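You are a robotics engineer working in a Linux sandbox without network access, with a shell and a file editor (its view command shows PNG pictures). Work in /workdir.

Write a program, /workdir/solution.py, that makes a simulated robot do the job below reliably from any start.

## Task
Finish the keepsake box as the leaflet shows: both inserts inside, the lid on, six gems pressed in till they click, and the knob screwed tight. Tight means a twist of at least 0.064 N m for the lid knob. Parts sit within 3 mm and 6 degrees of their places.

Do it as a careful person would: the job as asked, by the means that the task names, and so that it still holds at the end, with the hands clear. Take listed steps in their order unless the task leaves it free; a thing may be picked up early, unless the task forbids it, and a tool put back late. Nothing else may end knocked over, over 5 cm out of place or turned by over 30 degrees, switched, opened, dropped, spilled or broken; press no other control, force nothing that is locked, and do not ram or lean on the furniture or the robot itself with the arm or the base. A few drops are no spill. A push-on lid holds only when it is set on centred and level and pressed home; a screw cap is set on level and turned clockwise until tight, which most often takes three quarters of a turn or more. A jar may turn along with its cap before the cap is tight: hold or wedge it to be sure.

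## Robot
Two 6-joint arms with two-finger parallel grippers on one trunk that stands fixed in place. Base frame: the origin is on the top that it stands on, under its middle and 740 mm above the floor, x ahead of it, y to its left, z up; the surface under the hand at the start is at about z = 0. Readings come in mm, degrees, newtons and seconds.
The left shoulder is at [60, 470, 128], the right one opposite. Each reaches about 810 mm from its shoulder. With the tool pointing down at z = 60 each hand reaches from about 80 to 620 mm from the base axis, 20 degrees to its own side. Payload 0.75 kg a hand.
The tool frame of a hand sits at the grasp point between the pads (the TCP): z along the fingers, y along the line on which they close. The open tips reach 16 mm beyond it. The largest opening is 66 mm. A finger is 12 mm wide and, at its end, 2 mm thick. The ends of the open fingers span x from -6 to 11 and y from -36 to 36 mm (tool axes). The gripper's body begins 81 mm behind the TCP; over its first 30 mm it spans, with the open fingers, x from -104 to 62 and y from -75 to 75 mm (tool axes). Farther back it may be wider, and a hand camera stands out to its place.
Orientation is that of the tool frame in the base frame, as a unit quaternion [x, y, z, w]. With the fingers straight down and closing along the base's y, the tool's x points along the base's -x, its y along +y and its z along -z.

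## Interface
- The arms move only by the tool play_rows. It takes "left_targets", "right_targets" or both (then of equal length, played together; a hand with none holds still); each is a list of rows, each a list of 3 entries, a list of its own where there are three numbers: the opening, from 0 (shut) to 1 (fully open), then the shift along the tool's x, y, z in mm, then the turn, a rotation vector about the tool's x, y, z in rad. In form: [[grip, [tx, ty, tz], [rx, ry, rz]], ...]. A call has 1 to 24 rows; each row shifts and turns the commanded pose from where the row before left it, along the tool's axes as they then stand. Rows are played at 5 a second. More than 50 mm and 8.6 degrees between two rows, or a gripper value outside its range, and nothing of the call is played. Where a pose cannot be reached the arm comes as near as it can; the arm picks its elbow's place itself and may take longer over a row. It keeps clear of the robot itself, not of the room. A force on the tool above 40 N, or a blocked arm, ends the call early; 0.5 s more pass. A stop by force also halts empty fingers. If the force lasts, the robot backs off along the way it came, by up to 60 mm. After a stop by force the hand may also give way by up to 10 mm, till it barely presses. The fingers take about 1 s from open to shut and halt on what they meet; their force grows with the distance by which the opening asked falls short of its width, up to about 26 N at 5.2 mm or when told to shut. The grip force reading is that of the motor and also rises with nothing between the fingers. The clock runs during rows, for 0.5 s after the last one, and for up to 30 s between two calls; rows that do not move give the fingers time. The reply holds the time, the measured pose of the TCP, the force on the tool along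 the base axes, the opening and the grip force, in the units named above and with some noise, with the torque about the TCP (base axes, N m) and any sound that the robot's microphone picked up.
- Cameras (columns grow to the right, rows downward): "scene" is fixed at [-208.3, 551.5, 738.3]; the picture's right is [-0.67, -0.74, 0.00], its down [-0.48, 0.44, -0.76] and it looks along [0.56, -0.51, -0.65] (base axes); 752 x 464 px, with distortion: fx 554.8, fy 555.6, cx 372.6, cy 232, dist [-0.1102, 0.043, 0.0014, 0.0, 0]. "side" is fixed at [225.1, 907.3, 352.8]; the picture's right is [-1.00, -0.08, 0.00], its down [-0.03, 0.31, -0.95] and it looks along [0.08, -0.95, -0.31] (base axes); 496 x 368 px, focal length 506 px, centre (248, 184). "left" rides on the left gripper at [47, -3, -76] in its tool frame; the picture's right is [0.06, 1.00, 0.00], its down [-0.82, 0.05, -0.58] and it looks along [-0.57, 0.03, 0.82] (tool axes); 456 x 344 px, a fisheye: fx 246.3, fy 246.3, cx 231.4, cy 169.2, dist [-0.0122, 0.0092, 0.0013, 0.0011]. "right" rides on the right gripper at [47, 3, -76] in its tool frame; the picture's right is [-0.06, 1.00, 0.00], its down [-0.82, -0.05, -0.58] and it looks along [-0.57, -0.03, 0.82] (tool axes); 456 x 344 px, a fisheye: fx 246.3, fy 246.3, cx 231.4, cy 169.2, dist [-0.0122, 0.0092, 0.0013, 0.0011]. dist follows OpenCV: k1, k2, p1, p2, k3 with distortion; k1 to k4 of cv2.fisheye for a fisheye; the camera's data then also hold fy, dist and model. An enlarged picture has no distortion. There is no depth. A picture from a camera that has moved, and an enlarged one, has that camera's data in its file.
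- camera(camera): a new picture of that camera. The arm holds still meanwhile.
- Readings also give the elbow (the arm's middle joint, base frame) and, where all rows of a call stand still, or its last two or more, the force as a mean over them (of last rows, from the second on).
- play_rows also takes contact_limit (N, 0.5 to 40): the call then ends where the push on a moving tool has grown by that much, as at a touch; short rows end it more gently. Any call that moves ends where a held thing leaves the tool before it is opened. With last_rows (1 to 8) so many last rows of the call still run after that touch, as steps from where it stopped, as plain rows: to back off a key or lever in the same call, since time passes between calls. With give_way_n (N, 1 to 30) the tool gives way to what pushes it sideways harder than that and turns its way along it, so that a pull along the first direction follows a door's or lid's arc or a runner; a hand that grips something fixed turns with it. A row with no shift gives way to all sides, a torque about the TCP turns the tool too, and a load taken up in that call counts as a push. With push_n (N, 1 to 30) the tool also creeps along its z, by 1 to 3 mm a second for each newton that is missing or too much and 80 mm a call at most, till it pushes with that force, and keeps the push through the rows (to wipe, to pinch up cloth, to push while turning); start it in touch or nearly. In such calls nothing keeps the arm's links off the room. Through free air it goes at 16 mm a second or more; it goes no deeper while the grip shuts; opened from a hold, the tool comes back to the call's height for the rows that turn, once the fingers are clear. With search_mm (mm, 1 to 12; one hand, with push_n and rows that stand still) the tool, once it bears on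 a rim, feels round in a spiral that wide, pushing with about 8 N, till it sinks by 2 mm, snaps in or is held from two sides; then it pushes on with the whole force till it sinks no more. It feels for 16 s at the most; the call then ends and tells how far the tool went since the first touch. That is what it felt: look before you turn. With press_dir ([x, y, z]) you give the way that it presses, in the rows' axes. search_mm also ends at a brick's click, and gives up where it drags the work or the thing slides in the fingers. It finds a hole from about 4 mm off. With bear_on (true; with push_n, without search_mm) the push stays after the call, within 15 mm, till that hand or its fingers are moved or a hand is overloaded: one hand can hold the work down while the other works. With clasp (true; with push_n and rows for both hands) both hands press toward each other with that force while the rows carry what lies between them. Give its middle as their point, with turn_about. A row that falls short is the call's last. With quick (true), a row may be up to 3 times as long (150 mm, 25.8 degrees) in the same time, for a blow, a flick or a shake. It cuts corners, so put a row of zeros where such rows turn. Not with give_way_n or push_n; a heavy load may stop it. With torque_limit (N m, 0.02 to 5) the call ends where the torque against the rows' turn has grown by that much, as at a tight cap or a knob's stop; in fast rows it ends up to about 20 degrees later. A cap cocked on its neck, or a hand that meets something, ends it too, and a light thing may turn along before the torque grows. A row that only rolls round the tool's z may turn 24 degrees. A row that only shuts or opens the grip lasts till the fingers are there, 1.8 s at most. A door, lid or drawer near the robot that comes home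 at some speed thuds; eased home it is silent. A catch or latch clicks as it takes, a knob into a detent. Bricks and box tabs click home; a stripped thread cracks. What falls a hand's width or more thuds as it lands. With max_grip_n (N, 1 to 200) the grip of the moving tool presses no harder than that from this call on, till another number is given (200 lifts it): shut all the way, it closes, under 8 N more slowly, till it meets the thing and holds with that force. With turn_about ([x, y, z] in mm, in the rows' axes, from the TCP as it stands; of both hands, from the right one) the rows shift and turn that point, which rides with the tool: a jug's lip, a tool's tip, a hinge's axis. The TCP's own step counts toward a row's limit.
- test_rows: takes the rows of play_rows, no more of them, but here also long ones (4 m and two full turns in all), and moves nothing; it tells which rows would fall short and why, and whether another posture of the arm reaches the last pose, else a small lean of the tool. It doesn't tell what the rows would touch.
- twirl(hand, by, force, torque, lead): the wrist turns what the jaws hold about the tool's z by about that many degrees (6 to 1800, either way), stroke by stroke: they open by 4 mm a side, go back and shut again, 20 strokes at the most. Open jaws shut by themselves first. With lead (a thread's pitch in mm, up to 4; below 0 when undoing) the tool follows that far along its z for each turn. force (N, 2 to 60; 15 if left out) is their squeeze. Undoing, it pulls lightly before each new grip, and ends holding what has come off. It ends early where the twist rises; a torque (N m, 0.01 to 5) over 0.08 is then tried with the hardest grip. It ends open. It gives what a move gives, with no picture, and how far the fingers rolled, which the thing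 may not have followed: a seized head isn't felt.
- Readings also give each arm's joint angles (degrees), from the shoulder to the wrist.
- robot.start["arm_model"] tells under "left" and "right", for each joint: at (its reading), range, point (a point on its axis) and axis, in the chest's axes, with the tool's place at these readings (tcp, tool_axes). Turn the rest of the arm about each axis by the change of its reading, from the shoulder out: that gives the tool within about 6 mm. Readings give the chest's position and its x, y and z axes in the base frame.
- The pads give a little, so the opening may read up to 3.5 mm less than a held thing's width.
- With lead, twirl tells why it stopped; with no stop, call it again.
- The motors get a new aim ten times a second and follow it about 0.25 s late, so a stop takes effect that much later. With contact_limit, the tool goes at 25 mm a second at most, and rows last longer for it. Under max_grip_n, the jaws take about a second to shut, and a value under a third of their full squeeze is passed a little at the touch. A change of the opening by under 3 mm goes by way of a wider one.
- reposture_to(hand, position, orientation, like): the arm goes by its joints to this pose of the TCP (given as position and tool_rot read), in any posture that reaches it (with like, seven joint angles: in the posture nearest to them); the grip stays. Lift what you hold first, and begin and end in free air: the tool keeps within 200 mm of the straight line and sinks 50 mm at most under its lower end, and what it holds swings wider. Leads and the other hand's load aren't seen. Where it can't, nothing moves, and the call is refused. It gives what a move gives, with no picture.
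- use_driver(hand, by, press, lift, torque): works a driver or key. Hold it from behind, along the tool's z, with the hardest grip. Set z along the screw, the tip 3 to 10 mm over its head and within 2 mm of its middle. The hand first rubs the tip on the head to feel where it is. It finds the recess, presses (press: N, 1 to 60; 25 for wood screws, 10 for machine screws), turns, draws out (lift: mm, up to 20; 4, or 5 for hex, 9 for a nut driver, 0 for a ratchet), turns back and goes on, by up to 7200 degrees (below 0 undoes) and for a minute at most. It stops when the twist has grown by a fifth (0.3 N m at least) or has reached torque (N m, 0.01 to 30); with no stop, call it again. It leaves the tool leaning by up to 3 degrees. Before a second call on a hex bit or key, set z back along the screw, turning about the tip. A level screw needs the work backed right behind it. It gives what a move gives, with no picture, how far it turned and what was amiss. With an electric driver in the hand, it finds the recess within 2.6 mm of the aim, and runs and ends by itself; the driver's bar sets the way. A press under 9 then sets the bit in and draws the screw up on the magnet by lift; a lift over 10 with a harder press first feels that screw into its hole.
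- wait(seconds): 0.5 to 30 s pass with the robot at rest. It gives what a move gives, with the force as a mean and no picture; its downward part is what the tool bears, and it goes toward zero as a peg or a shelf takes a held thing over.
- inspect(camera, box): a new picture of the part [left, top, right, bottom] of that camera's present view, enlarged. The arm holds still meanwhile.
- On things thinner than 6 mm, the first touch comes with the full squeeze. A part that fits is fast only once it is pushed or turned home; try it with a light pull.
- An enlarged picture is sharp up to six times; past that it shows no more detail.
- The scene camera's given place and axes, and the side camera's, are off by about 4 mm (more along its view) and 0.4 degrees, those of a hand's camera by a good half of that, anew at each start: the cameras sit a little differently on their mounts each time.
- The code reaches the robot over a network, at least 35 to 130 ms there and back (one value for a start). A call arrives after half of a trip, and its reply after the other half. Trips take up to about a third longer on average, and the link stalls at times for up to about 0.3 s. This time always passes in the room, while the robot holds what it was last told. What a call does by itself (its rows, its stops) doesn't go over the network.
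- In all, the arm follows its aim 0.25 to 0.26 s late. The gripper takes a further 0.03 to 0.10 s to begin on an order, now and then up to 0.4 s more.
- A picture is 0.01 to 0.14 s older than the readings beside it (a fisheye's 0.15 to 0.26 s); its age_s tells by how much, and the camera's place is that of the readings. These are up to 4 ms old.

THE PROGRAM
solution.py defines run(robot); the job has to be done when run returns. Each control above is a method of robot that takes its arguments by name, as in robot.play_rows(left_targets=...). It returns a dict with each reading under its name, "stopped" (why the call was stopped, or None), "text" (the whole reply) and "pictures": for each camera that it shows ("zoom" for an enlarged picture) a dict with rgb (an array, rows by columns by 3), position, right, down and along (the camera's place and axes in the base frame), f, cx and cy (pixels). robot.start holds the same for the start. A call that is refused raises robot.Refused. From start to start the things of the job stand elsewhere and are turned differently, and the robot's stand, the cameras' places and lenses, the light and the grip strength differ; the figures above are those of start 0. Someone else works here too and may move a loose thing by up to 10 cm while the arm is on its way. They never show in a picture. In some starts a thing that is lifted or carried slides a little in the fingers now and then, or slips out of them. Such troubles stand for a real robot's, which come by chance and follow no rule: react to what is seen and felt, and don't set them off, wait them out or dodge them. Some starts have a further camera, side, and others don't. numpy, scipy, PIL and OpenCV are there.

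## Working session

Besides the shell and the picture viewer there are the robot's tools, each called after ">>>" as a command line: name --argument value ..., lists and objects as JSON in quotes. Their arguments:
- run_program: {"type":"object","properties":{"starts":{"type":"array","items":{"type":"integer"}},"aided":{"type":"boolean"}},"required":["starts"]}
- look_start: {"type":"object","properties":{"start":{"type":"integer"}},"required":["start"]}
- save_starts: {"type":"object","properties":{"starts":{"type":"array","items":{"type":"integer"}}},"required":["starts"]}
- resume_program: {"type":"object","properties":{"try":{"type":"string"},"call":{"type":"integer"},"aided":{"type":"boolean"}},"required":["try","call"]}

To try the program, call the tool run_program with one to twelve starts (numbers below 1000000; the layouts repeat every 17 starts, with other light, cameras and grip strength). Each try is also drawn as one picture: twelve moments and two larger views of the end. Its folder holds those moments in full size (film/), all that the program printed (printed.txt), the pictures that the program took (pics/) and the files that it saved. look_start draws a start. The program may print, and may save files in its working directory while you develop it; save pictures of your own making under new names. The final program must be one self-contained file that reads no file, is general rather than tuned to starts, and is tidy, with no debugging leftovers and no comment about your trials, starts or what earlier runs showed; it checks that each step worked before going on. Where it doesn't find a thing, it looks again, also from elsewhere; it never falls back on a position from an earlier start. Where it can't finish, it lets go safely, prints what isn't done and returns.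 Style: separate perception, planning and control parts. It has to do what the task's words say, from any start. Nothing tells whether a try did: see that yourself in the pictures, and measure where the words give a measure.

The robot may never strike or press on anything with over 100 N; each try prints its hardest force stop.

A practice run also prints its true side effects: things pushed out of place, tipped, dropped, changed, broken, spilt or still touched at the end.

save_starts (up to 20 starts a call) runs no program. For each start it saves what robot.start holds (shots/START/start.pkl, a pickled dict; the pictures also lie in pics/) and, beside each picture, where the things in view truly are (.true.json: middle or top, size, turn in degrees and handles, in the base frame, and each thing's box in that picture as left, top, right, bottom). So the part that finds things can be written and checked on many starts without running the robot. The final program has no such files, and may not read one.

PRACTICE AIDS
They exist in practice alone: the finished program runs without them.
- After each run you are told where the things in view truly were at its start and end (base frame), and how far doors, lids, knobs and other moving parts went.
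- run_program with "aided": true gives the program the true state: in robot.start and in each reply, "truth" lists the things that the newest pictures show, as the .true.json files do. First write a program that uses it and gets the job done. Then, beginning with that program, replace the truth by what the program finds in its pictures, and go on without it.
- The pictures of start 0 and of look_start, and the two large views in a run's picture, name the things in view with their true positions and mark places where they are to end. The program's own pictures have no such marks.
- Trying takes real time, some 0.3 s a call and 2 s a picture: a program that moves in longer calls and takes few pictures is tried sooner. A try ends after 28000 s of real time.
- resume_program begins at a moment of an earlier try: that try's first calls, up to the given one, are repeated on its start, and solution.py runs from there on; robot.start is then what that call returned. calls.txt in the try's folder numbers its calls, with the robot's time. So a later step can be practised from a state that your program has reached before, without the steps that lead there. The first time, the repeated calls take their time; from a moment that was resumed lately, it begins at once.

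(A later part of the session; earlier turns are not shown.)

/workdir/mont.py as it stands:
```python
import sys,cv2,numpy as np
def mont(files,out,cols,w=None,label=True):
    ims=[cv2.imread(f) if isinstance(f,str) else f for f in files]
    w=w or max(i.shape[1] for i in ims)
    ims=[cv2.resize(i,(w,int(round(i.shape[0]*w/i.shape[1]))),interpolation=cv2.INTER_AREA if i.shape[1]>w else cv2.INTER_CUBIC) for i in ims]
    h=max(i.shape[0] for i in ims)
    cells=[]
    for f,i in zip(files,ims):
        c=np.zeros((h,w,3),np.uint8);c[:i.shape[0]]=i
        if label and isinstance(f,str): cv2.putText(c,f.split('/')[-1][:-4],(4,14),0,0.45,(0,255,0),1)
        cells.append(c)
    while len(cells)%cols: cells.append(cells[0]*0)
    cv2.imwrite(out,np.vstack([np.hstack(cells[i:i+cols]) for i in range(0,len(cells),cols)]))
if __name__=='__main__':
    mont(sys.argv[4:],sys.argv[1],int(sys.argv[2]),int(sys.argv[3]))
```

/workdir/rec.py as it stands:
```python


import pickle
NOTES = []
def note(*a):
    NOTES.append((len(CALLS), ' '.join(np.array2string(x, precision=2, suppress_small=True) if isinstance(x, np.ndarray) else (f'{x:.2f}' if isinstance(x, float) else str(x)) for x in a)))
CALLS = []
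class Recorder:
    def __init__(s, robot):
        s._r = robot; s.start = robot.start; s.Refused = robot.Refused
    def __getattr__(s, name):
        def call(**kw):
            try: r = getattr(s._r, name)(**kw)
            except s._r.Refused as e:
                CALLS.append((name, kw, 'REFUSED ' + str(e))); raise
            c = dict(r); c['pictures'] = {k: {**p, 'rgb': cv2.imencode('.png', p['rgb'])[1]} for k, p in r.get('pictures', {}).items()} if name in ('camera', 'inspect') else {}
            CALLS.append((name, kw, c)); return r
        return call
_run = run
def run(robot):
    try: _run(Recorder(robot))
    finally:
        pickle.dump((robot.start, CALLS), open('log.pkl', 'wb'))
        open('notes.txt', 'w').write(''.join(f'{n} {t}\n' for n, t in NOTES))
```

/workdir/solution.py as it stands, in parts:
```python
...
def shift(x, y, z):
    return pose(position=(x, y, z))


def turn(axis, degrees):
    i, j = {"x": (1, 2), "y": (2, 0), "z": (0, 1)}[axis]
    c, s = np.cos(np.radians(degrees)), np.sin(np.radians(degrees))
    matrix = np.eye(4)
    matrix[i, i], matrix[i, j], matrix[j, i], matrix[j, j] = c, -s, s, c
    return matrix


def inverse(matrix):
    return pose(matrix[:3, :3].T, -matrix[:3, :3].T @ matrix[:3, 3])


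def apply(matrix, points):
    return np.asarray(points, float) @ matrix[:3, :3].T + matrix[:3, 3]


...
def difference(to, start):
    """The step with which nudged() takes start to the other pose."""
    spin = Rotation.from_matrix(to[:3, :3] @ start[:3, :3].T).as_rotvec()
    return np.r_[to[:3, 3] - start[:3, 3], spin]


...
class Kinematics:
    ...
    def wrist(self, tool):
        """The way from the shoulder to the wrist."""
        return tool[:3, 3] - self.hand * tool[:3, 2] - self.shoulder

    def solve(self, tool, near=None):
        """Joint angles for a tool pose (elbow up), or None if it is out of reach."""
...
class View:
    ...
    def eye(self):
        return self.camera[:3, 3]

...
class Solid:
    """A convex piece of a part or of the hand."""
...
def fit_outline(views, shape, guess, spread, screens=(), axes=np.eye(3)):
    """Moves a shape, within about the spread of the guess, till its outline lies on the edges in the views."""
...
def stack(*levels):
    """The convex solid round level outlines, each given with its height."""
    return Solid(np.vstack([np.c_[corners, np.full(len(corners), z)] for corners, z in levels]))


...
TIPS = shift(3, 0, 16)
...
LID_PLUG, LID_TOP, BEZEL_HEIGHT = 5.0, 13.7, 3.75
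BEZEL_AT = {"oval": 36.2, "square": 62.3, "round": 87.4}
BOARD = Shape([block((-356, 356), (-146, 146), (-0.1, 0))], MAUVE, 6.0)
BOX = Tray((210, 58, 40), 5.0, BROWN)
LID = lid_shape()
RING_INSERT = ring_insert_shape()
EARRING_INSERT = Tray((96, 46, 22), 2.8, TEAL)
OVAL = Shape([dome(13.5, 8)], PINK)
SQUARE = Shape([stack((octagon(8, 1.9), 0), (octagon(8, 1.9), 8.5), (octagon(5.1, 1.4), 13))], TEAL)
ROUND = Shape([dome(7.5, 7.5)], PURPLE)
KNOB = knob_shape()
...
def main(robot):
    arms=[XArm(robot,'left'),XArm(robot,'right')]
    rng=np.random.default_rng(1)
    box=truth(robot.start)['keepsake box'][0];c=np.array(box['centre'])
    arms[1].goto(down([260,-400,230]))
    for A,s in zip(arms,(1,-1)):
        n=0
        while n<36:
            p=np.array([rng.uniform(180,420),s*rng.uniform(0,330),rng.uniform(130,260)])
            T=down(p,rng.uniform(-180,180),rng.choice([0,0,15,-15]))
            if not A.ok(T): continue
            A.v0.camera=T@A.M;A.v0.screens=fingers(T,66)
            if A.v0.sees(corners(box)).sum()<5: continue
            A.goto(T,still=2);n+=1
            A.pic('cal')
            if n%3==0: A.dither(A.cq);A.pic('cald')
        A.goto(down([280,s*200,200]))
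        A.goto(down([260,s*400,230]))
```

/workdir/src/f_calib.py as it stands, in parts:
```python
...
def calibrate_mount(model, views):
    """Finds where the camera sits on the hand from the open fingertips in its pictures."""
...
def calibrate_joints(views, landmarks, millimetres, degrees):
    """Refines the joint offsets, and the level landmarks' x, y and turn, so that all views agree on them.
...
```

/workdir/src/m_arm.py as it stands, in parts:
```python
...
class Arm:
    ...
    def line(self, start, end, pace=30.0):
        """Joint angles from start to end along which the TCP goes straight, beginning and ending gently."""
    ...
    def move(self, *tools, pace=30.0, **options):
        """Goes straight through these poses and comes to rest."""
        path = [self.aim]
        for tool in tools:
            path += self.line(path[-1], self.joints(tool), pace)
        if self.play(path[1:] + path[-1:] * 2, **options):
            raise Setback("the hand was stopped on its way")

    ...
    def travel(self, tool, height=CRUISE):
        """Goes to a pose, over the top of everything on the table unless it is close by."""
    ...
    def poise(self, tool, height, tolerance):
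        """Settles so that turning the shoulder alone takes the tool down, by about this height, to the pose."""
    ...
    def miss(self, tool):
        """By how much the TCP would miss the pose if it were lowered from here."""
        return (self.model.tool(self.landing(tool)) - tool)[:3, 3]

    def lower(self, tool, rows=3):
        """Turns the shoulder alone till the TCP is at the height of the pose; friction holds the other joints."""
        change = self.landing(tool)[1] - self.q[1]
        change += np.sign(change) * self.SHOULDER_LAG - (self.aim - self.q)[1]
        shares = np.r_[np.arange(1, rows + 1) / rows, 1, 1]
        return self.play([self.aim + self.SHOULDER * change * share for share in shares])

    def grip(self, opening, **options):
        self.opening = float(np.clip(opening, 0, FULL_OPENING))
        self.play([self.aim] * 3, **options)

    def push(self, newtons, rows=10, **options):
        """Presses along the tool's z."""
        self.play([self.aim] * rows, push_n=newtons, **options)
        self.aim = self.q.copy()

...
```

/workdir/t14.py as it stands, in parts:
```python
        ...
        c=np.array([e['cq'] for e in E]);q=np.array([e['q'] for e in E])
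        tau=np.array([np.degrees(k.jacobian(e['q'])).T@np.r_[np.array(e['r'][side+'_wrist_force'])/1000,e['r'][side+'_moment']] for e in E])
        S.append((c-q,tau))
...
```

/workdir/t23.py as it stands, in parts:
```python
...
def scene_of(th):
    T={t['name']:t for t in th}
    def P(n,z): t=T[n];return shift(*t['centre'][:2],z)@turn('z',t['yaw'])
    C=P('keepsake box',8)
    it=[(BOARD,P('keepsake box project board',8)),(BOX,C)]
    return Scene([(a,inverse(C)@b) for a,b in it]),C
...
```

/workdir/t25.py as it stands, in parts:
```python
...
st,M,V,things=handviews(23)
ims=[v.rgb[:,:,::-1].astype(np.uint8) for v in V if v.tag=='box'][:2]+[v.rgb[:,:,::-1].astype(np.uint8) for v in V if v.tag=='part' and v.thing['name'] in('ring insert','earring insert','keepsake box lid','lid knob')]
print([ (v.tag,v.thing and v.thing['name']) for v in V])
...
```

```bash
cd /workdir; cat > src/k_plan.py <<'EOF'


# ======================================================================================
# Planning: what goes where, and by which hand and grasp
# ======================================================================================

LONGEST_SPAN = 592.0
FINGER_GAP = 7.0


class Kind:
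    """A sort of part. tips: how high above its foot the fingertips hold it; period: the turn that leaves it alike."""

    def __init__(self, name, shape, tips, period, leans=(0,)):
        self.name, self.shape, self.tips, self.period, self.leans = name, shape, tips, period, leans
        self.low, self.high = shape.vertices.min(axis=0), shape.vertices.max(axis=0)
        self.size = self.high - self.low
        self.middle = (self.low + self.high) / 2
        self.hull = Solid(shape.vertices)
        self.small = self.size[0] < 40

    def turns(self):
        return [turn("z", angle) for angle in range(0, 360, self.period)]


class Thing:
    def __init__(self, kind, place):
        self.kind, self.place = kind, place

    @property
    def shape(self):
        return self.kind.shape

    @property
    def points(self):
        return apply(self.place, self.kind.hull.vertices)

    @property
    def middle(self):
        return apply(self.place, self.kind.middle)

    @property
    def screen(self):
        return self.kind.hull, self.place


LEANS = (0, 12, -12, 24, -24)
KINDS = {kind.name: kind for kind in [
    Kind("box", BOX, 0, 180), Kind("board", BOARD, 0, 180),
    Kind("ring insert", RING_INSERT, 14.0, 180, LEANS), Kind("earring insert", EARRING_INSERT, 15.0, 180, LEANS),
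    Kind("lid", LID, LID_PLUG + 3.0, 180, LEANS),
    Kind("oval gem", OVAL, 4.5, 180), Kind("square gem", SQUARE, 4.5, 90), Kind("round gem", ROUND, 4.5, 15),
    Kind("knob", KNOB, 15.0, 15)]}


def hand_points():
    """Points on one shut finger, and on the gripper's body with its cameras, in the tool frame."""
    back = np.r_[0:30:4, 30:73:7]
    half, inner, outer = (np.interp(back, (0, 30, 72), row) for row in ((5.2, 15.2, 29), (0, 1.5, 4), (1.6, 11.4, 27)))
    blade = np.vstack([np.c_[half * share, y, -back] for share in np.linspace(-1, 1, 5) for y in (inner, outer)])
    blocks = [((-30, 30), (-75, 75), (-111, -81)), ((30, 64), (-20, 20), (-111, -66)),
              ((-106, -30), (-30, 30), (-150, -92)), ((-50, 50), (-45, 45), (-230, -111))]
    grids = [np.meshgrid(*[np.linspace(a, b, 2 + (b - a) // 22) for a, b in ranges]) for ranges in blocks]
    return apply(TIPS, blade), np.vstack([np.stack(grid, -1).reshape(-1, 3) for grid in grids])


BLADE, BODY = hand_points()


def clearance(points, screens):
    """How far the points stay from the nearest of these solids, roughly, up to 50 mm."""
    least = 50.0
    for solid, place in screens:
        local = apply(inverse(place), points)
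        local = local[((local > solid.vertices.min(axis=0) - least) & (local < solid.vertices.max(axis=0) + least)).all(1)]
        if len(local):
            least = min(least, (local @ solid.planes[:, :3].T + solid.planes[:, 3]).max(axis=1).min())
    return least


class Grasp:
    """A pose of the tool in a part's frame: turned about the part's axis, then leaning about the closing line."""

    def __init__(self, kind, yaw, lean):
        self.lean = lean
        reach = kind.shape.vertices @ turn("z", yaw)[:3, 1]
        self.width = np.ptp(reach)
        self.opening = min(self.width + 2 * FINGER_GAP, FULL_OPENING)
        deeper = np.interp(abs(lean), (0, 24, 42), (0, 0 if kind.small else -1.0, 2.5))
        tips = shift(0, 0, TIPS[2, 3]) if kind.name == "knob" else TIPS
        self.hold = shift(0, 0, kind.tips) @ turn("z", yaw) @ turn("y", 180 + lean) @ shift(0, 0, deeper) @ inverse(tips)

    def room(self, tool, screens, opening=None):
        """Clearance of the hand, open and shut on the part, from these solids and from the table."""
        halves = np.array([self.width, opening or self.opening]) / 2
        blades = np.vstack([(BLADE + [0, half, 0]) * [1, side, 1] for half in halves for side in (-1, 1)])
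        body = apply(tool, BODY)
        return min(clearance(apply(tool, blades), screens), clearance(body, screens) - 5, body[:, 2].min() - BOARD_TOP - 3)


def strain(arm, tool):
    """How awkward a pose is for an arm, or None if it can't be worked at."""
    q = arm.model.solve(tool)
    if q is None or arm.model.room(q) < 8 or np.linalg.norm(arm.model.wrist(shift(0, 0, 35) @ tool)) > LONGEST_SPAN:
        return None
    return max(60 - q[2], 0) / 10 + max(25 - arm.model.room(q), 0) / 10 + max(30 - q[4], 0) / 5 + abs(q[5]) / 400


class Transfer:
    """One carry: an arm takes a part with a grasp and sets it at a place."""

    def __init__(self, cost, arm, grasp, place, final):
        self.cost, self.arm, self.grasp, self.place, self.final = cost, arm, grasp, place, final


def takes(arms, part, grasps, screens):
    """The ways in which a part can be picked up, as (cost, arm, grasp), the cheapest first."""
    found = []
    for grasp in grasps:
        tool = part.place @ grasp.hold
        slant = np.degrees(np.arccos(np.clip(-tool[2, 2], -1, 1)))
        for arm in arms if slant < 52 else []:
            cost = strain(arm, tool)
            room = grasp.room(tool, screens) if cost is not None else 0
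            if room > 1:
                found.append((cost + slant / 8 + max(10 - room, 0) / 2, arm, grasp))
    return sorted(found, key=lambda take: take[0])


def plan_fitting(arms, part, place, screens, neighbours):
    """The best carry straight to the part's place, or None."""
    kind, plans = part.kind, []
    grasps = [Grasp(kind, yaw, lean) for yaw in range(0, 360, kind.period) for lean in kind.leans]
    for cost, arm, grasp in takes(arms, part, grasps, screens)[:6]:
        for spin in kind.turns():
            tool = place @ spin @ grasp.hold
            effort = strain(arm, tool)
            room = grasp.room(tool, neighbours, grasp.width + 5) if effort is not None else 0
            if room > 1:
                plans.append(Transfer(cost + effort + max(8 - room, 0) / 2, arm, grasp, place @ spin, True))
    return min(plans, key=lambda plan: plan.cost, default=None)
EOF
cat > e6.py <<'EOF'
def run(robot):
    from types import SimpleNamespace as NS
    arms=[Arm(robot,'left'),Arm(robot,'right')]
    T={}
    def see(r):
        for t in r['truth']: T.setdefault(t['name'],{})[tuple(t['centre'])]=t
    see(robot.start)
    def down(p,yaw=0,tilt=0): return shift(*p)@turn('z',yaw)@turn('y',180+tilt)
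    def park(a): a.travel(down([230,400 if a.side=='left' else -400,220]))
    park(arms[1]);V=[]
    for a,s in zip(arms,(1,-1)):
        W=[]
        for p,yaw,tilt in [((190,240*s,290),0,8),((320,240*s,290),0,0),((450,250*s,250),0,0),((340,130*s,220),-90*s,0),((300,200*s,220),90*s,0)]:
            a.travel(down(p,yaw,tilt));W.append(a.look());see(a.reply)
        calibrate_mount(a.model,W);V+=W;park(a)
    def truth_place(t): return shift(*t['centre'][:2],t['foot_top_z'][0])@turn('z',t['yaw'])
    first=lambda n:list(T[n].values())[0]
    box=Thing(KINDS['box'],truth_place(first('keepsake box')));board=Thing(KINDS['board'],shift(0,0,8)@truth_place(first('keepsake box project board')))
    B0=box.place.copy()
    calibrate_joints(V,[board],20,3);calibrate_joints(V,[board],10,2)
    box.place=fit_outline(V,BOX,box.place,[6,6,.01,.01,.01,2]).place
    calibrate_joints(V,[board,box],6,1.5);calibrate_joints(V,[board,box],3,1)
    note('cal',arms[0].model.offsets,arms[1].model.offsets,difference(box.place,B0))
    off=shift(*(box.place-B0)[:3,3]);things=[]
    for n,ts in T.items():
        k=n.replace('keepsake box lid','lid').replace('lid knob','knob').replace('yellow ','').replace('red ','')
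        if k in KINDS:
            for t in ts.values():
                th=Thing(KINDS[k],off@truth_place(t)@turn('z',90 if 'oval' in k else 0));th.name=n;things.append(th)
    def d6(a,b): d=difference(a,b);d[3:]=np.degrees(d[3:]);return d
    def refit(th,views,spread,screens=(),axes=np.eye(3),tag=''):
        f=fit_outline(views,th.shape,th.place,spread,screens,axes);note('fit',tag,th.kind.name,f.support,f.count,d6(f.place,th.place));th.place=f.place;return f
    def rep(a,tag):
        r=a.reply;note(tag,'z %.1f w %.1f gf %.1f'%(a.tool[2,3],a.width,r[a.side+'_grip_force']),np.array(r[a.side+'_wrist_force']),r['stopped'],[l for l in r['text'].split('\n') if not l.startswith(('left','right','chest','time'))])
    cur=[None]
    def pick(a,part,g):
        if cur[0] not in(None,a): park(cur[0])
        cur[0]=a
        a.opening=g.opening
        a.travel(shift(0,0,45)@part.place@g.hold)
        views=[a.look(part.points)];refit(part,views,[4,4,2,.7,.7,5],tag='far')
        a.poise(part.place@g.hold,18,1.5)
        views.append(a.look(part.points,6));refit(part,views,[1.5,1.5,2,.7,.7,2],tag='near')
        goal=part.place@g.hold
        note('miss',a.miss(goal))
        if np.linalg.norm(a.miss(goal))>1.2: a.poise(goal,18,1.0)
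        for k in range(3):
            a.lower(goal);e=d6(a.tool,goal);note('lowered',e,'lag',a.aim-a.q)
            if abs(e[2])<1: break
            a.SHOULDER_LAG=float(np.clip((a.aim-a.q)[1],0.2,1.3));a.lower(shift(0,0,14)@goal)
        hold=inverse(part.place)@a.tool
        a.grip(0);rep(a,'gripped')
        a.move(shift(0,0,40)@a.model.tool(a.aim),pace=15)
        part.place=a.tool@inverse(hold)
        v=a.look(part.points,6);refit(part,[v],[1.5,1,1,1,2,1.5],axes=a.tool,tag='hand')
        hold=inverse(part.place)@a.tool;note('hold',d6(hold,g.hold),a.width)
        return hold
    def fit_on(part,base,seat,others,enter):
        scr=[t.screen for t in things+[box] if t is not part]
        plan=plan_fitting(arms,part,base.place@seat,scr,[t.screen for t in others])
        if plan is None: note('no plan',part.name);return None
        a=plan.arm;seat=inverse(base.place)@plan.place
        note('=====',part.name,a.side,plan.grasp.lean,plan.cost)
        hold=pick(a,part,plan.grasp)
        goal=lambda:base.place@shift(0,0,enter)@seat@hold
        views=[]
        def look(tag,spread):
            part.place=a.tool@inverse(hold)
            views.append(a.look(base.points if not part.kind.small else apply(base.place@seat,[[-40,-30,0],[40,30,0],[-40,30,0],[40,-30,20]])))
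            views[-1].screens=views[-1].screens+[part.screen]
            refit(base,views[-1:] if part.kind.small else views,spread,tag=tag)
        if not part.kind.small:
            a.travel(shift(0,0,45)@goal()@shift(-30,0,0)@shift(0,62*np.sign(goal()[:3,1]@(a.model.shoulder-goal()[:3,3])),0));look('aside',[4,4,2,.5,.5,1])
            a.move(shift(0,0,45)@goal())
        else:
            a.travel(shift(0,0,25)@goal());look('far',[4,4,2,.5,.5,1])
        a.poise(goal(),15,0.8);look('near',[1.5,1.5,1,.5,.5,.5])
        note('miss',a.miss(goal()))
        if np.linalg.norm(a.miss(goal()))>0.7: a.poise(goal(),15,0.6);note('miss',a.miss(goal()))
        a.lower(goal());note('at entry',d6(a.tool,goal()));rep(a,'entry')
        return a,goal(),plan.grasp
    def leave(a,g,part,place):
        a.grip(g.width+6);rep(a,'opened');a.move(shift(0,0,50)@a.tool,pace=15);a.grip(66);part.place=place;a.look(part.points,25)
    named=lambda n:[t for t in things if t.name==n]
    for n,x in(('ring insert',-51),('earring insert',51)):
        part=named(n)[0];r=fit_on(part,box,shift(x,0,5),[],35)
        if r:
            a,goal,g=r
            a.lower(shift(0,0,-17)@goal,6);note('down',d6(a.tool,goal));rep(a,'down')
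            if a.tool[2,3]>goal[2,3]-5:
                a.push(8,search_mm=5,press_dir=list(-a.tool[2,:3]));note('searched',d6(a.tool,goal));rep(a,'search')
            leave(a,g,part,box.place@shift(x,0,5))
    lid=named('keepsake box lid')[0];r=fit_on(lid,box,shift(0,0,40-LID_PLUG),[],LID_PLUG)
    a,goal,g=r
    a.lower(shift(0,0,-10)@goal,5);note('down',d6(a.tool,goal));rep(a,'down');a.look()
    a.push(15,press_dir=list(-a.tool[2,:3]));note('pushed',d6(a.tool,goal));rep(a,'push')
    leave(a,g,lid,box.place@shift(0,0,40-LID_PLUG))
    refit(lid,[a.look()],[3,3,3,1,1,1]);placed=[]
    for cut in('oval','square','round'):
        for part,end in zip(sorted(named(cut+' gem'),key=lambda t:-t.place[1,3]),(-1,1)):
            seat=shift(end*BEZEL_AT[cut],0,LID_TOP)@turn('z',90)
            r=fit_on(part,lid,seat,placed,BEZEL_HEIGHT)
            if not r: continue
            a,goal,g=r
            a.lower(shift(0,0,-7)@goal,4);note('down',d6(a.tool,goal));rep(a,'down');a.look(apply(lid.place@seat,part.kind.hull.vertices))
            a.push(20,rows=20);note('pushed',d6(a.tool,goal));rep(a,'push');a.look(apply(lid.place@seat,part.kind.hull.vertices))
            leave(a,g,part,lid.place@seat);placed.append(part)
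    part=named('lid knob')[0];r=fit_on(part,lid,shift(0,0,LID_TOP),placed,9)
    if r:
        a,goal,g=r
        a.lower(shift(0,0,-10)@goal,4);note('down',d6(a.tool,goal));rep(a,'down');a.look(apply(lid.place@shift(0,0,LID_TOP),part.kind.hull.vertices))
        a.note(robot.twirl(hand=a.side,by=1500,force=15,torque=0.075,lead=0.8));a.aim=a.q.copy();note('twirled',d6(a.tool,goal));rep(a,'twirl')
        leave(a,g,part,lid.place@shift(0,0,LID_TOP))
    park(cur[0])
EOF
cat > mk.sh <<'EOF'
#!/bin/bash
# mk.sh [extra.py] : development build with the recorder
cd /workdir; cat src/[a-y]_*.py $1 rec.py > solution.py; python3 -m py_compile solution.py
EOF
chmod +x mk.sh; ./mk.sh e6.py
```

```text
(no output)
```

>>> run_program --starts '[0]' --aided true

```text
start 0: the program ran to its end; ended at 461 s after 215 calls; force stops 0; side effects: none; picture: runs/011_start0/film.png
truly, at the start (base frame, mm): ring insert middle [264.0, 269.0, 20.0], turned -128.0 degrees; earring insert middle [213.0, -136.0, 19.0], turned 92.0 degrees; keepsake box lid middle [393.0, 331.0, 20.0], turned 109.0 degrees; oval gem middle [527.0, -204.0, 6.0], turned -135.0 degrees; oval gem middle [295.0, -22.0, 14.0], turned 38.0 degrees; square gem middle [210.0, -290.0, 14.0], turned -93.0 degrees; square gem middle [474.0, -224.0, 14.0], turned -24.0 degrees; round gem middle [229.0, 3.0, 14.0], turned -153.0 degrees; round gem middle [330.0, -104.0, 14.0], turned -132.0 degrees; lid knob middle [334.0, -393.0, 14.0], turned -29.0 degrees; yellow oval gem middle [320.0, -173.0, 14.0], turned -70.0 degrees; keepsake box middle [370.0, 37.0, 28.0], turned -90.0 degrees; red square gem middle [265.0, -228.0, 14.0], turned -70.0 degrees; keepsake box project board middle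 [350.0, 37.0, 4.0], turned -90.0 degrees; keepsake box leaflet middle [600.0, 37.0, 133.0], turned -90.0 degrees
truly, at the end (base frame, mm): ring insert middle [373.0, 84.0, 26.0], turned -90.0 degrees; earring insert middle [372.0, -19.0, 25.0], turned 89.0 degrees; keepsake box lid middle [373.0, 28.0, 57.0], turned 89.0 degrees; oval gem middle [527.0, -204.0, 6.0], turned -135.0 degrees; oval gem middle [373.0, 64.0, 67.0], turned 89.0 degrees; square gem middle [371.0, -34.0, 70.0], turned -91.0 degrees; square gem middle [474.0, -224.0, 14.0], turned -24.0 degrees; round gem middle [374.0, 115.0, 65.0], turned -121.0 degrees; round gem middle [371.0, -59.0, 70.0], turned -97.0 degrees; lid knob middle [334.0, -393.0, 14.0], turned -29.0 degrees; red square gem middle [265.0, -228.0, 14.0], turned -70.0 degrees; pink t-shirt middle [326.0, 576.0, 32.0], its own corners (two of the hem, then the upper outer ends) [[241.0, 562.0, 2.0], [318.0, 580.0, 1.0], [374.0, 478.0, 1.0], [269.0, 650.0, 1.0]], the middle of its top edge [416.0, 549.0, 2.0], 20% lying open; yellow oval gem middle [320.0, -173.0, 14.0], turned -70.0 degrees; keepsake box project board middle [350.0, 37.0, 4.0], turned -90.0 degrees; keepsake box middle [373.0, 32.0, 28.0], turned -91.0 degrees
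```

```bash
cd /workdir; cut -c1-230 runs/011_start0/notes.txt
```

```text
27 cal [-0.81 -0.03 -0.72  0.89 -1.11 -2.69] [-0.42 -0.22  0.07 -0.56  0.36  0.94] [ 3.5  -2.57  0.    0.   -0.   -0.01]
27 ===== ring insert left 0 0.32
30 fit far ring insert 0.62 188 [ 3.05 -0.44  4.59  0.18 -0.18 -0.31]
32 fit near ring insert 0.61 376 [-0.25  0.26  0.16  0.54 -0.51  0.13]
32 miss [ 1.4  -0.09  0.  ]
34 lowered [ 0.12  0.16 -0.71  0.09  0.26  0.08] lag [ 0.04  0.51  0.07 -0.06 -0.19  0.18]
35 gripped z 41.2 w 44.9 gf 25.7 [0.9 0.1 3.6] None []
37 fit hand ring insert 0.69 190 [-0.02  0.    0.58  0.75 -0.33 -0.16]
37 hold [-0.59 -0.07 -1.25 -0.06 -0.89  0.22] 44.90
39 fit aside box 0.83 178 [ 1.44 -2.76  2.71  0.2  -0.02  0.17]
45 fit near box 0.90 423 [-0.77  1.12  0.97  0.24 -0.48 -0.16]
45 miss [ 2.89 -1.91  0.  ]
49 miss [-0.37  1.06  0.  ]
50 at entry [ 0.28  0.13  1.03 -0.1  -0.28  0.09]
50 entry z 81.8 w 44.9 gf 25.9 [-2.8  3.   1.8] None []
51 down [ -0.74   1.57 -12.41   1.48   0.89   0.09]
51 down z 68.4 w 44.9 gf 25.9 [-8.4 10.6  4.2] None []
52 opened z 68.4 w 51.9 gf 0.1 [-1.7  2.3 -0.4] None []
55 ===== earring insert right 0 0.71
59 fit far earring insert 0.89 278 [-1.52  2.26  1.05  0.6  -0.11  0.18]
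61 fit near earring insert 0.86 558 [ 0.08  0.08 -0.11  0.32 -0.13  0.03]
61 miss [ 0.59  0.61 -0.  ]
62 lowered [ 0.78  0.01 -0.98 -0.49 -0.08  0.23] lag [-0.04  0.54  0.01  0.23 -0.08  0.  ]
63 gripped z 39.0 w 44.9 gf 25.8 [-3.1 -5.4  1.6] None []
65 fit hand earring insert 0.80 262 [ 0.7  -0.64  0.33 -0.44  0.16  0.27]
65 hold [ 0.41 -0.02 -1.28 -0.23  0.06 -0.04] 44.90
67 fit aside box 0.95 180 [ 0.71  2.24 -1.56 -0.02  0.19  0.71]
71 fit near box 0.86 405 [-0.07 -0.47  0.05 -0.13  0.14 -0.1 ]
71 miss [ 0.2  -0.07 -0.  ]
72 at entry [ 0.89  0.89  1.02  0.18 -0.19  0.32]
72 entry z 80.7 w 44.9 gf 25.8 [-4.4 -8.1  0.3] None []
73 down [  0.61   0.13 -12.95  -0.88   0.54   0.32]
73 down z 66.7 w 44.9 gf 25.9 [ -7.1 -11.8   2.2] None []
74 opened z 67.1 w 51.9 gf 0.1 [ 7.3 10.3  2.5] None []
77 ===== keepsake box lid left 0 0.47
80 fit far lid 0.95 644 [ 3.48 -0.68  3.85 -0.04  0.42 -0.14]
83 fit near lid 0.93 1295 [-0.01 -0.12  0.03 -0.01 -0.11 -0.01]
83 miss [ 0.1  -0.89 -0.  ]
84 lowered [ 0.16 -0.71 -0.27  0.22  0.25 -0.07] lag [-0.02  0.61  0.07 -0.03 -0.09 -0.02]
85 gripped z 35.2 w 57.4 gf 26.2 [-3.4  0.2  3.4] None []
87 fit hand lid 0.92 641 [ 0.42 -0.96  0.4  -0.38 -0.37  0.03]
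87 hold [ 0.12  0.06 -0.72  0.39 -0.76 -0.08] 57.40
89 fit aside box 0.99 118 [ 1.3  -2.86 -0.47 -0.05  0.16  0.08]
95 fit near box 0.99 116 [ 0.07 -0.16 -0.21 -0.02  0.14  0.  ]
95 miss [-1.13  1.59  0.  ]
99 miss [-0.55 -1.42 -0.  ]
100 at entry [-0.71 -2.08  3.38 -0.31 -0.12  0.17]
100 entry z 76.1 w 57.4 gf 26.0 [-6.3  8.5 -0.3] None []
101 down [-1.3  -1.79  0.63  0.03  0.2   0.09]
101 down z 73.4 w 57.4 gf 26.3 [-11.   13.4   4.8] None []
103 pushed [-1.09 -2.11  0.48 -0.31 -0.12 -0.  ]
103 push z 73.2 w 57.4 gf 25.8 [-1.   0.1 17.5] None []
104 opened z 57.5 w 64.3 gf 0.2 [ 2.  -2.6  3.4] None []
108 fit  lid 0.95 517 [-1.51 -2.9   5.21 -1.9   0.47  0.06]
108 ===== oval gem left 0 2.31
110 fit far oval gem 0.68 191 [-0.34 -0.83  3.12  0.11 -0.13  0.65]
113 fit near oval gem 0.57 428 [ 0.12  0.12  1.31 -0.42  0.22 -0.49]
113 miss [ 0.46 -0.66 -0.  ]
114 lowered [ 1.43 -1.98  4.84 -0.31 -0.62  0.42] lag [ 0.06  1.5  -0.57 -0.25  0.82  0.04]
116 lowered [ 0.38  0.4  -0.38  0.57 -0.17  0.42] lag [ 0.04  1.31 -0.66 -0.23  0.42  0.02]
117 gripped z 31.2 w 14.7 gf 26.3 [-7.1 15.5  0.9] None []
119 fit hand oval gem 0.62 138 [ 1.4  -0.68  0.66 -0.05 -0.21 -0.52]
119 hold [ 1.4   0.06 -1.07 -0.34 -0.51  0.93] 14.70
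121 fit far lid 0.87 318 [ 0.68  0.78  0.14  0.06 -0.42  0.07]
124 fit near lid 0.88 322 [ 0.06 -0.38  0.01  0.11 -0.26 -0.01]
124 miss [-0.6   0.77 -0.  ]
125 miss [ 0.01 -0.17 -0.  ]
126 at entry [ 0.49 -0.74 -2.52  0.32  0.11 -0.16]
126 entry z 83.2 w 14.5 gf 26.8 [-4.9  5.9  2.5] None []
127 down [ 0.78 -1.13 -2.64  0.44  0.22 -0.16]
127 down z 83.1 w 14.5 gf 26.0 [-9.1 10.2  7.2] None []
129 pushed [ 1.76 -2.76 -2.53 -0.38 -0.34 -0.16]
129 push z 83.2 w 14.5 gf 26.4 [ 0.6 -0.9 23. ] None []
131 opened z 82.8 w 21.8 gf 0.6 [-2.8  3.4 21.4] None []
134 no plan oval gem
134 no plan square gem
134 ===== square gem right 0 1.02
138 fit far square gem 0.88 204 [-2.5   2.63 -1.48  0.31  0.05 -0.58]
141 fit near square gem 0.56 477 [ 0.24  0.06  0.85  0.22  0.07 -0.01]
141 miss [-1.17  0.12  0.  ]
142 lowered [-1.28  0.35 -1.66 -0.13  0.    0.35] lag [ 0.    0.3  -0.01 -0.1   0.24  0.43]
144 lowered [-0.4   0.34 -0.67  0.11 -0.08  0.19] lag [ 0.24  0.16  0.02 -0.22  0.24  0.59]
145 gripped z 27.2 w 14.5 gf 26.3 [-3.  -3.9  1.1] None []
147 fit hand square gem 0.72 150 [-0.23  1.4  -1.61  0.35 -0.01  0.18]
147 hold [ 0.95 -0.13  0.92  0.08 -0.23 -0.  ] 14.50
149 fit far lid 0.79 312 [-0.18 -2.65 -1.95 -0.32  0.05 -0.31]
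154 fit near lid 0.77 304 [ 0.24  0.08 -0.27 -0.45  0.14  0.01]
154 miss [-0.13  1.05 -0.  ]
158 miss [-1.64 -0.04  0.  ]
159 at entry [-0.43  1.26  7.71  0.65 -0.48  0.05]
159 entry z 96.6 w 14.5 gf 26.2 [1.1 1.8 3.4] None []
160 down [-2.03 -1.09 -2.85 -0.81  0.48  0.03]
160 down z 86.0 w 14.5 gf 25.9 [-11.7 -16.6  -2.6] None []
162 pushed [ 0.59  2.69 -4.91  1.63 -1.28  0.1 ]
162 push z 84.0 w 14.5 gf 26.4 [-0.3 -1.2 23.5] None []
164 opened z 84.8 w 21.4 gf 0.1 [7.7 8.6 2.9] None []
167 ===== round gem left 0 0.01
170 fit far round gem 0.49 177 [ 0.98 -2.6  -1.05 -0.34 -0.07 -1.54]
174 fit near round gem 0.41 409 [-0.01 -0.06  0.54 -0.45  0.01  0.09]
174 miss [-0.41  0.38 -0.  ]
175 lowered [-0.41  0.1   0.47  0.54  0.03  0.1 ] lag [-0.02  1.38 -0.05  0.09  0.11  0.03]
176 gripped z 28.5 w 13.7 gf 25.7 [-4.  10.8  8.6] None []
178 fit hand round gem 0.46 143 [ 0.12 -0.61 -0.92 -1.12 -0.81 -0.15]
178 hold [ 0.08 -0.37  1.32 -1.86 -0.05  0.24] 13.70
180 fit far lid 0.81 150 [ 0.77  0.29  2.56  0.28  0.03 -0.57]
182 fit near lid 0.87 132 [ 0.04  0.17  0.15  0.01 -0.08  0.01]
182 miss [-0.57 -0.13 -0.  ]
183 at entry [-0.46 -0.5  -3.35 -0.38  0.7  -0.15]
183 entry z 83.3 w 13.7 gf 25.9 [-3.6  3.6  0.7] None []
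184 down [-0.06 -0.81 -5.08 -0.18  0.86 -0.16]
184 down z 81.5 w 13.7 gf 25.9 [-4.7  4.3  7.5] None []
186 pushed [ 1.51 -2.76 -5.34 -1.07  0.01 -0.15]
186 push z 81.3 w 13.7 gf 25.5 [-2.8  2.8 22.2] None []
188 opened z 81.7 w 20.4 gf 0.1 [-5.9  5.4 19.3] None []
191 ===== round gem right 0 0.12
194 fit far round gem 0.48 183 [-0.4   1.32 -0.05  0.1   0.31  0.3 ]
196 fit near round gem 0.37 418 [ 0.86  1.24 -1.37  0.31 -0.41  0.42]
196 miss [ 0.07 -0.62  0.  ]
197 lowered [ 0.13 -0.76 -0.25  2.41 -1.5  -0.37] lag [ 0.07 -0.31 -0.05 -0.13  0.06  0.23]
198 gripped z 26.6 w 13.3 gf 26.0 [-1.8  1.2  9.6] None []
200 fit hand round gem 0.42 136 [ 0.9  -0.35 -0.14  0.27 -0.   -0.11]
200 hold [ 0.74 -0.37 -0.13 -0.28  2.59 -0.26] 13.30
202 fit far lid 0.78 228 [ 0.46  0.1  -2.05  0.27  0.02  0.32]
205 fit near lid 0.74 219 [ 0.24  0.08  0.07  0.16  0.   -0.02]
205 miss [-0.06 -0.47  0.  ]
206 at entry [-0.06 -0.51  8.3   0.35 -0.58  0.32]
206 entry z 96.8 w 13.3 gf 26.0 [-3.4 -4.7  1.7] None []
207 down [-1.05 -1.58 -1.37 -0.71  0.15  0.32]
207 down z 87.1 w 13.3 gf 25.9 [ -8.3 -11.3  -1.6] None []
209 pushed [ 3.67  4.3  -4.21  1.49 -1.54  0.34]
209 push z 84.3 w 13.3 gf 25.7 [-2.9 -3.9 23.1] None []
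211 opened z 85.6 w 21.3 gf 0.1 [ 0.2 -2.6 -0.8] None []
214 no plan lid knob
```

View /workdir/runs/011_start0/film.png

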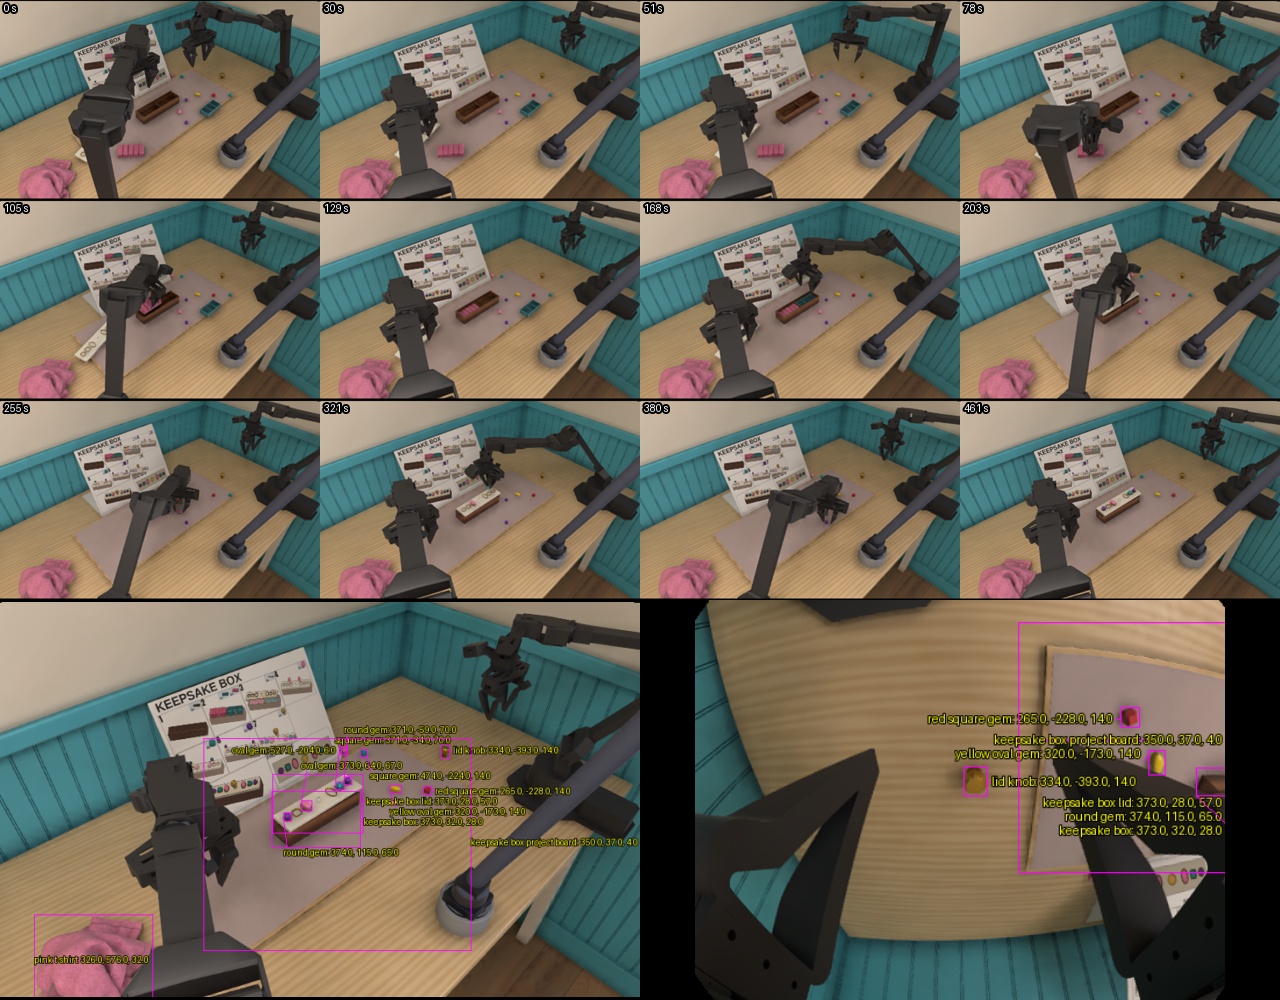

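```bash
cd /workdir; ls runs/011_start0/pics | grep png | tr '\n' ' '; python3 - <<'EOF'
import pickle
st,C=pickle.load(open('/workdir/runs/011_start0/log.pkl','rb'))
keys=set()
for n,kw,r in C: keys|=set(r)
print(keys)
for i in (102,128,161,185): print(i+1,C[i][0],{k:v for k,v in C[i][1].items() if 'targets' not in k},[l for l in C[i][2]['text'].split('\n') if not l.startswith(('left_','right_','chest'))])
EOF
```

```text
000_left.png 000_right.png 000_scene.png 000_side.png 004_left.png 006_left.png 009_left.png 011_left.png 015_left.png 021_right.png 023_right.png 026_right.png 028_right.png 032_right.png 039_zoom.png 042_zoom.png 048_zoom.png 051_zoom.png 059_zoom.png 072_zoom.png 077_zoom.png 080_zoom.png 084_zoom.png 087_zoom.png 092_zoom.png 099_zoom.png 103_zoom.png 106_zoom.png 111_zoom.png 113_zoom.png 120_zoom.png 129_left.png 134_zoom.png 135_left.png 138_zoom.png 141_zoom.png 148_zoom.png 150_zoom.png 154_zoom.png 158_zoom.png 160_zoom.png 165_zoom.png 169_zoom.png 173_zoom.png 179_zoom.png 182_zoom.png 187_zoom.png 195_zoom.png 197_zoom.png 202_zoom.png 205_zoom.png 210_zoom.png 214_zoom.png 216_zoom.png 218_zoom.png 222_zoom.png 224_zoom.png 228_zoom.png 231_zoom.png 234_zoom.png 238_zoom.png 240_zoom.png 243_zoom.png 246_zoom.png 249_zoom.png 253_zoom.png {'1.05 times; it has an f, cx and cy of its own', '1.45 times; it has an f, cx and cy of its own', 'left_tool_rot', "right joints allow a turn about the tool's z of", 'left_mean force', '2.81 times; it has an f, cx and cy of its own', 'truth', '2.04 times; it has an f, cx and cy of its own', '5.84 times; it has an f, cx and cy of its own', '6.34 times; it has an f, cx and cy of its own', '1.76 times; it has an f, cx and cy of its own', '1.56 times; it has an f, cx and cy of its own', 'text', "left joints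 allow a turn about the tool's z of", '2.41 times; it has an f, cx and cy of its own', 'left_grip_force', '6.03 times; it has an f, cx and cy of its own', '1.68 times; it has an f, cx and cy of its own', 'right hand out of reach, approached as far as the arm can', '6.00 times; it has an f, cx and cy of its own', 'right_wrist_force', 'left_grip_width', '2.07 times; it has an f, cx and cy of its own', '1.84 times; it has an f, cx and cy of its own', '2.23 times; it has an f, cx and cy of its own', 'left_wrist_force', 'left_elbow', '4.39 times; it has an f, cx and cy of its own', '1.23 times; it has an f, cx and cy of its own', 'left_moment', 'right_grip_force', 'right_joint angles', 'right_moment', '4.78 times; it has an f, cx and cy of its own', 'left_joint angles', '4.69 times; it has an f, cx and cy of its own', '1.42 times; it has an f, cx and cy of its own', '4.71 times; it has an f, cx and cy of its own', '1.57 times; it has an f, cx and cy of its own', '1.34 times; it has an f, cx and cy of its own', '4.40 times; it has an f, cx and cy of its own', '2.05 times; it has an f, cx and cy of its own', '3.62 times; it has an f, cx and cy of its own', 'pictures', '1.80 times; it has an f, cx and cy of its own', 'left_position', 'right_position', 'chest axes', 'taken', '1.59 times; it has an f, cx and cy of its own', '1.98 times; it has an f, cx and cy of its own', 'right_tool_rot', 'right_elbow', '5.62 times; it has an f, cx and cy of its own', '4.90 times; it has an f, cx and cy of its own', '1.85 times; it has an f, cx and cy of its own', '6.80 times; it has an f, cx and cy of its own', '5.60 times; it has an f, cx and cy of its own', 'stopped', '4.55 times; it has an f, cx and cy of its own', 'right_grip_width', '6.11 times; it has an f, cx and cy of its own', 'chest position',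 'right_mean force', '1.37 times; it has an f, cx and cy of its own', '2.89 times; it has an f, cx and cy of its own', '6.04 times; it has an f, cx and cy of its own', '2.90 times; it has an f, cx and cy of its own', '4.54 times; it has an f, cx and cy of its own', 'time', '1.88 times; it has an f, cx and cy of its own', '1.62 times; it has an f, cx and cy of its own'}
103 play_rows {'push_n': 15, 'press_dir': [np.float64(-0.017691148687291422), np.float64(0.01279234132284176), np.float64(0.9997616612281169)]} ['time: 231.4', "left joints allow a turn about the tool's z of: [130.0, -210.0]"]
129 play_rows {'push_n': 20} ['time: 281.9', "left joints allow a turn about the tool's z of: [220.0, -120.0]"]
162 play_rows {'push_n': 20} ['time: 356.0', "right joints allow a turn about the tool's z of: [210.0, -140.0]"]
186 play_rows {'push_n': 20} ['time: 406.2', "left joints allow a turn about the tool's z of: [170.0, -170.0]"]
```

```bash
cd /workdir; cat >> dev.py <<'EOF'
def load(run):
    d=glob.glob(f'/workdir/runs/{run}*')[0];st,C=pickle.load(open(d+'/log.pkl','rb'))
    for n,kw,r in C:
        if isinstance(r,dict):
            for p in r['pictures'].values(): p['rgb']=cv2.imdecode(p['rgb'],1)
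    return st,C
def pics(run,ns,cols=4,w=340,gamma=.8):
    st,C=load(run);ims=[]
    for n in ns:
        while not C[n-1][2]['pictures']: n+=1
        im=np.ascontiguousarray((255*(list(C[n-1][2]['pictures'].values())[0]['rgb'][:,:,::-1]/255.)**gamma).astype(np.uint8));cv2.putText(im,str(n),(4,20),0,.7,(0,255,0),2);ims.append(im)
    mont(ims,'/workdir/v/a.png',cols,w)
def extra(r): return [l for l in r['text'].split('\n') if not l.startswith(('left_','right_','chest','time','left joints','right joints'))]
EOF
python3 - <<'EOF'
from dev import *
st,C=load('011')
for i,(n,kw,r) in enumerate(C):
    if n=='play_rows' and extra(r): print(i+1,extra(r))
pics('011',[89,95,107,108,119,124,128,130,161,163,185,187])
EOF
```

```text
164 ["right hand out of reach, approached as far as the arm can: row 1 (row 1: the arm can't take that pose from this posture; short by 0.0 mm and 3.0 degrees)"]
211 ["right hand out of reach, approached as far as the arm can: row 1 (row 1: the arm can't take that pose from this posture; short by 0.0 mm and 3.0 degrees)"]
```

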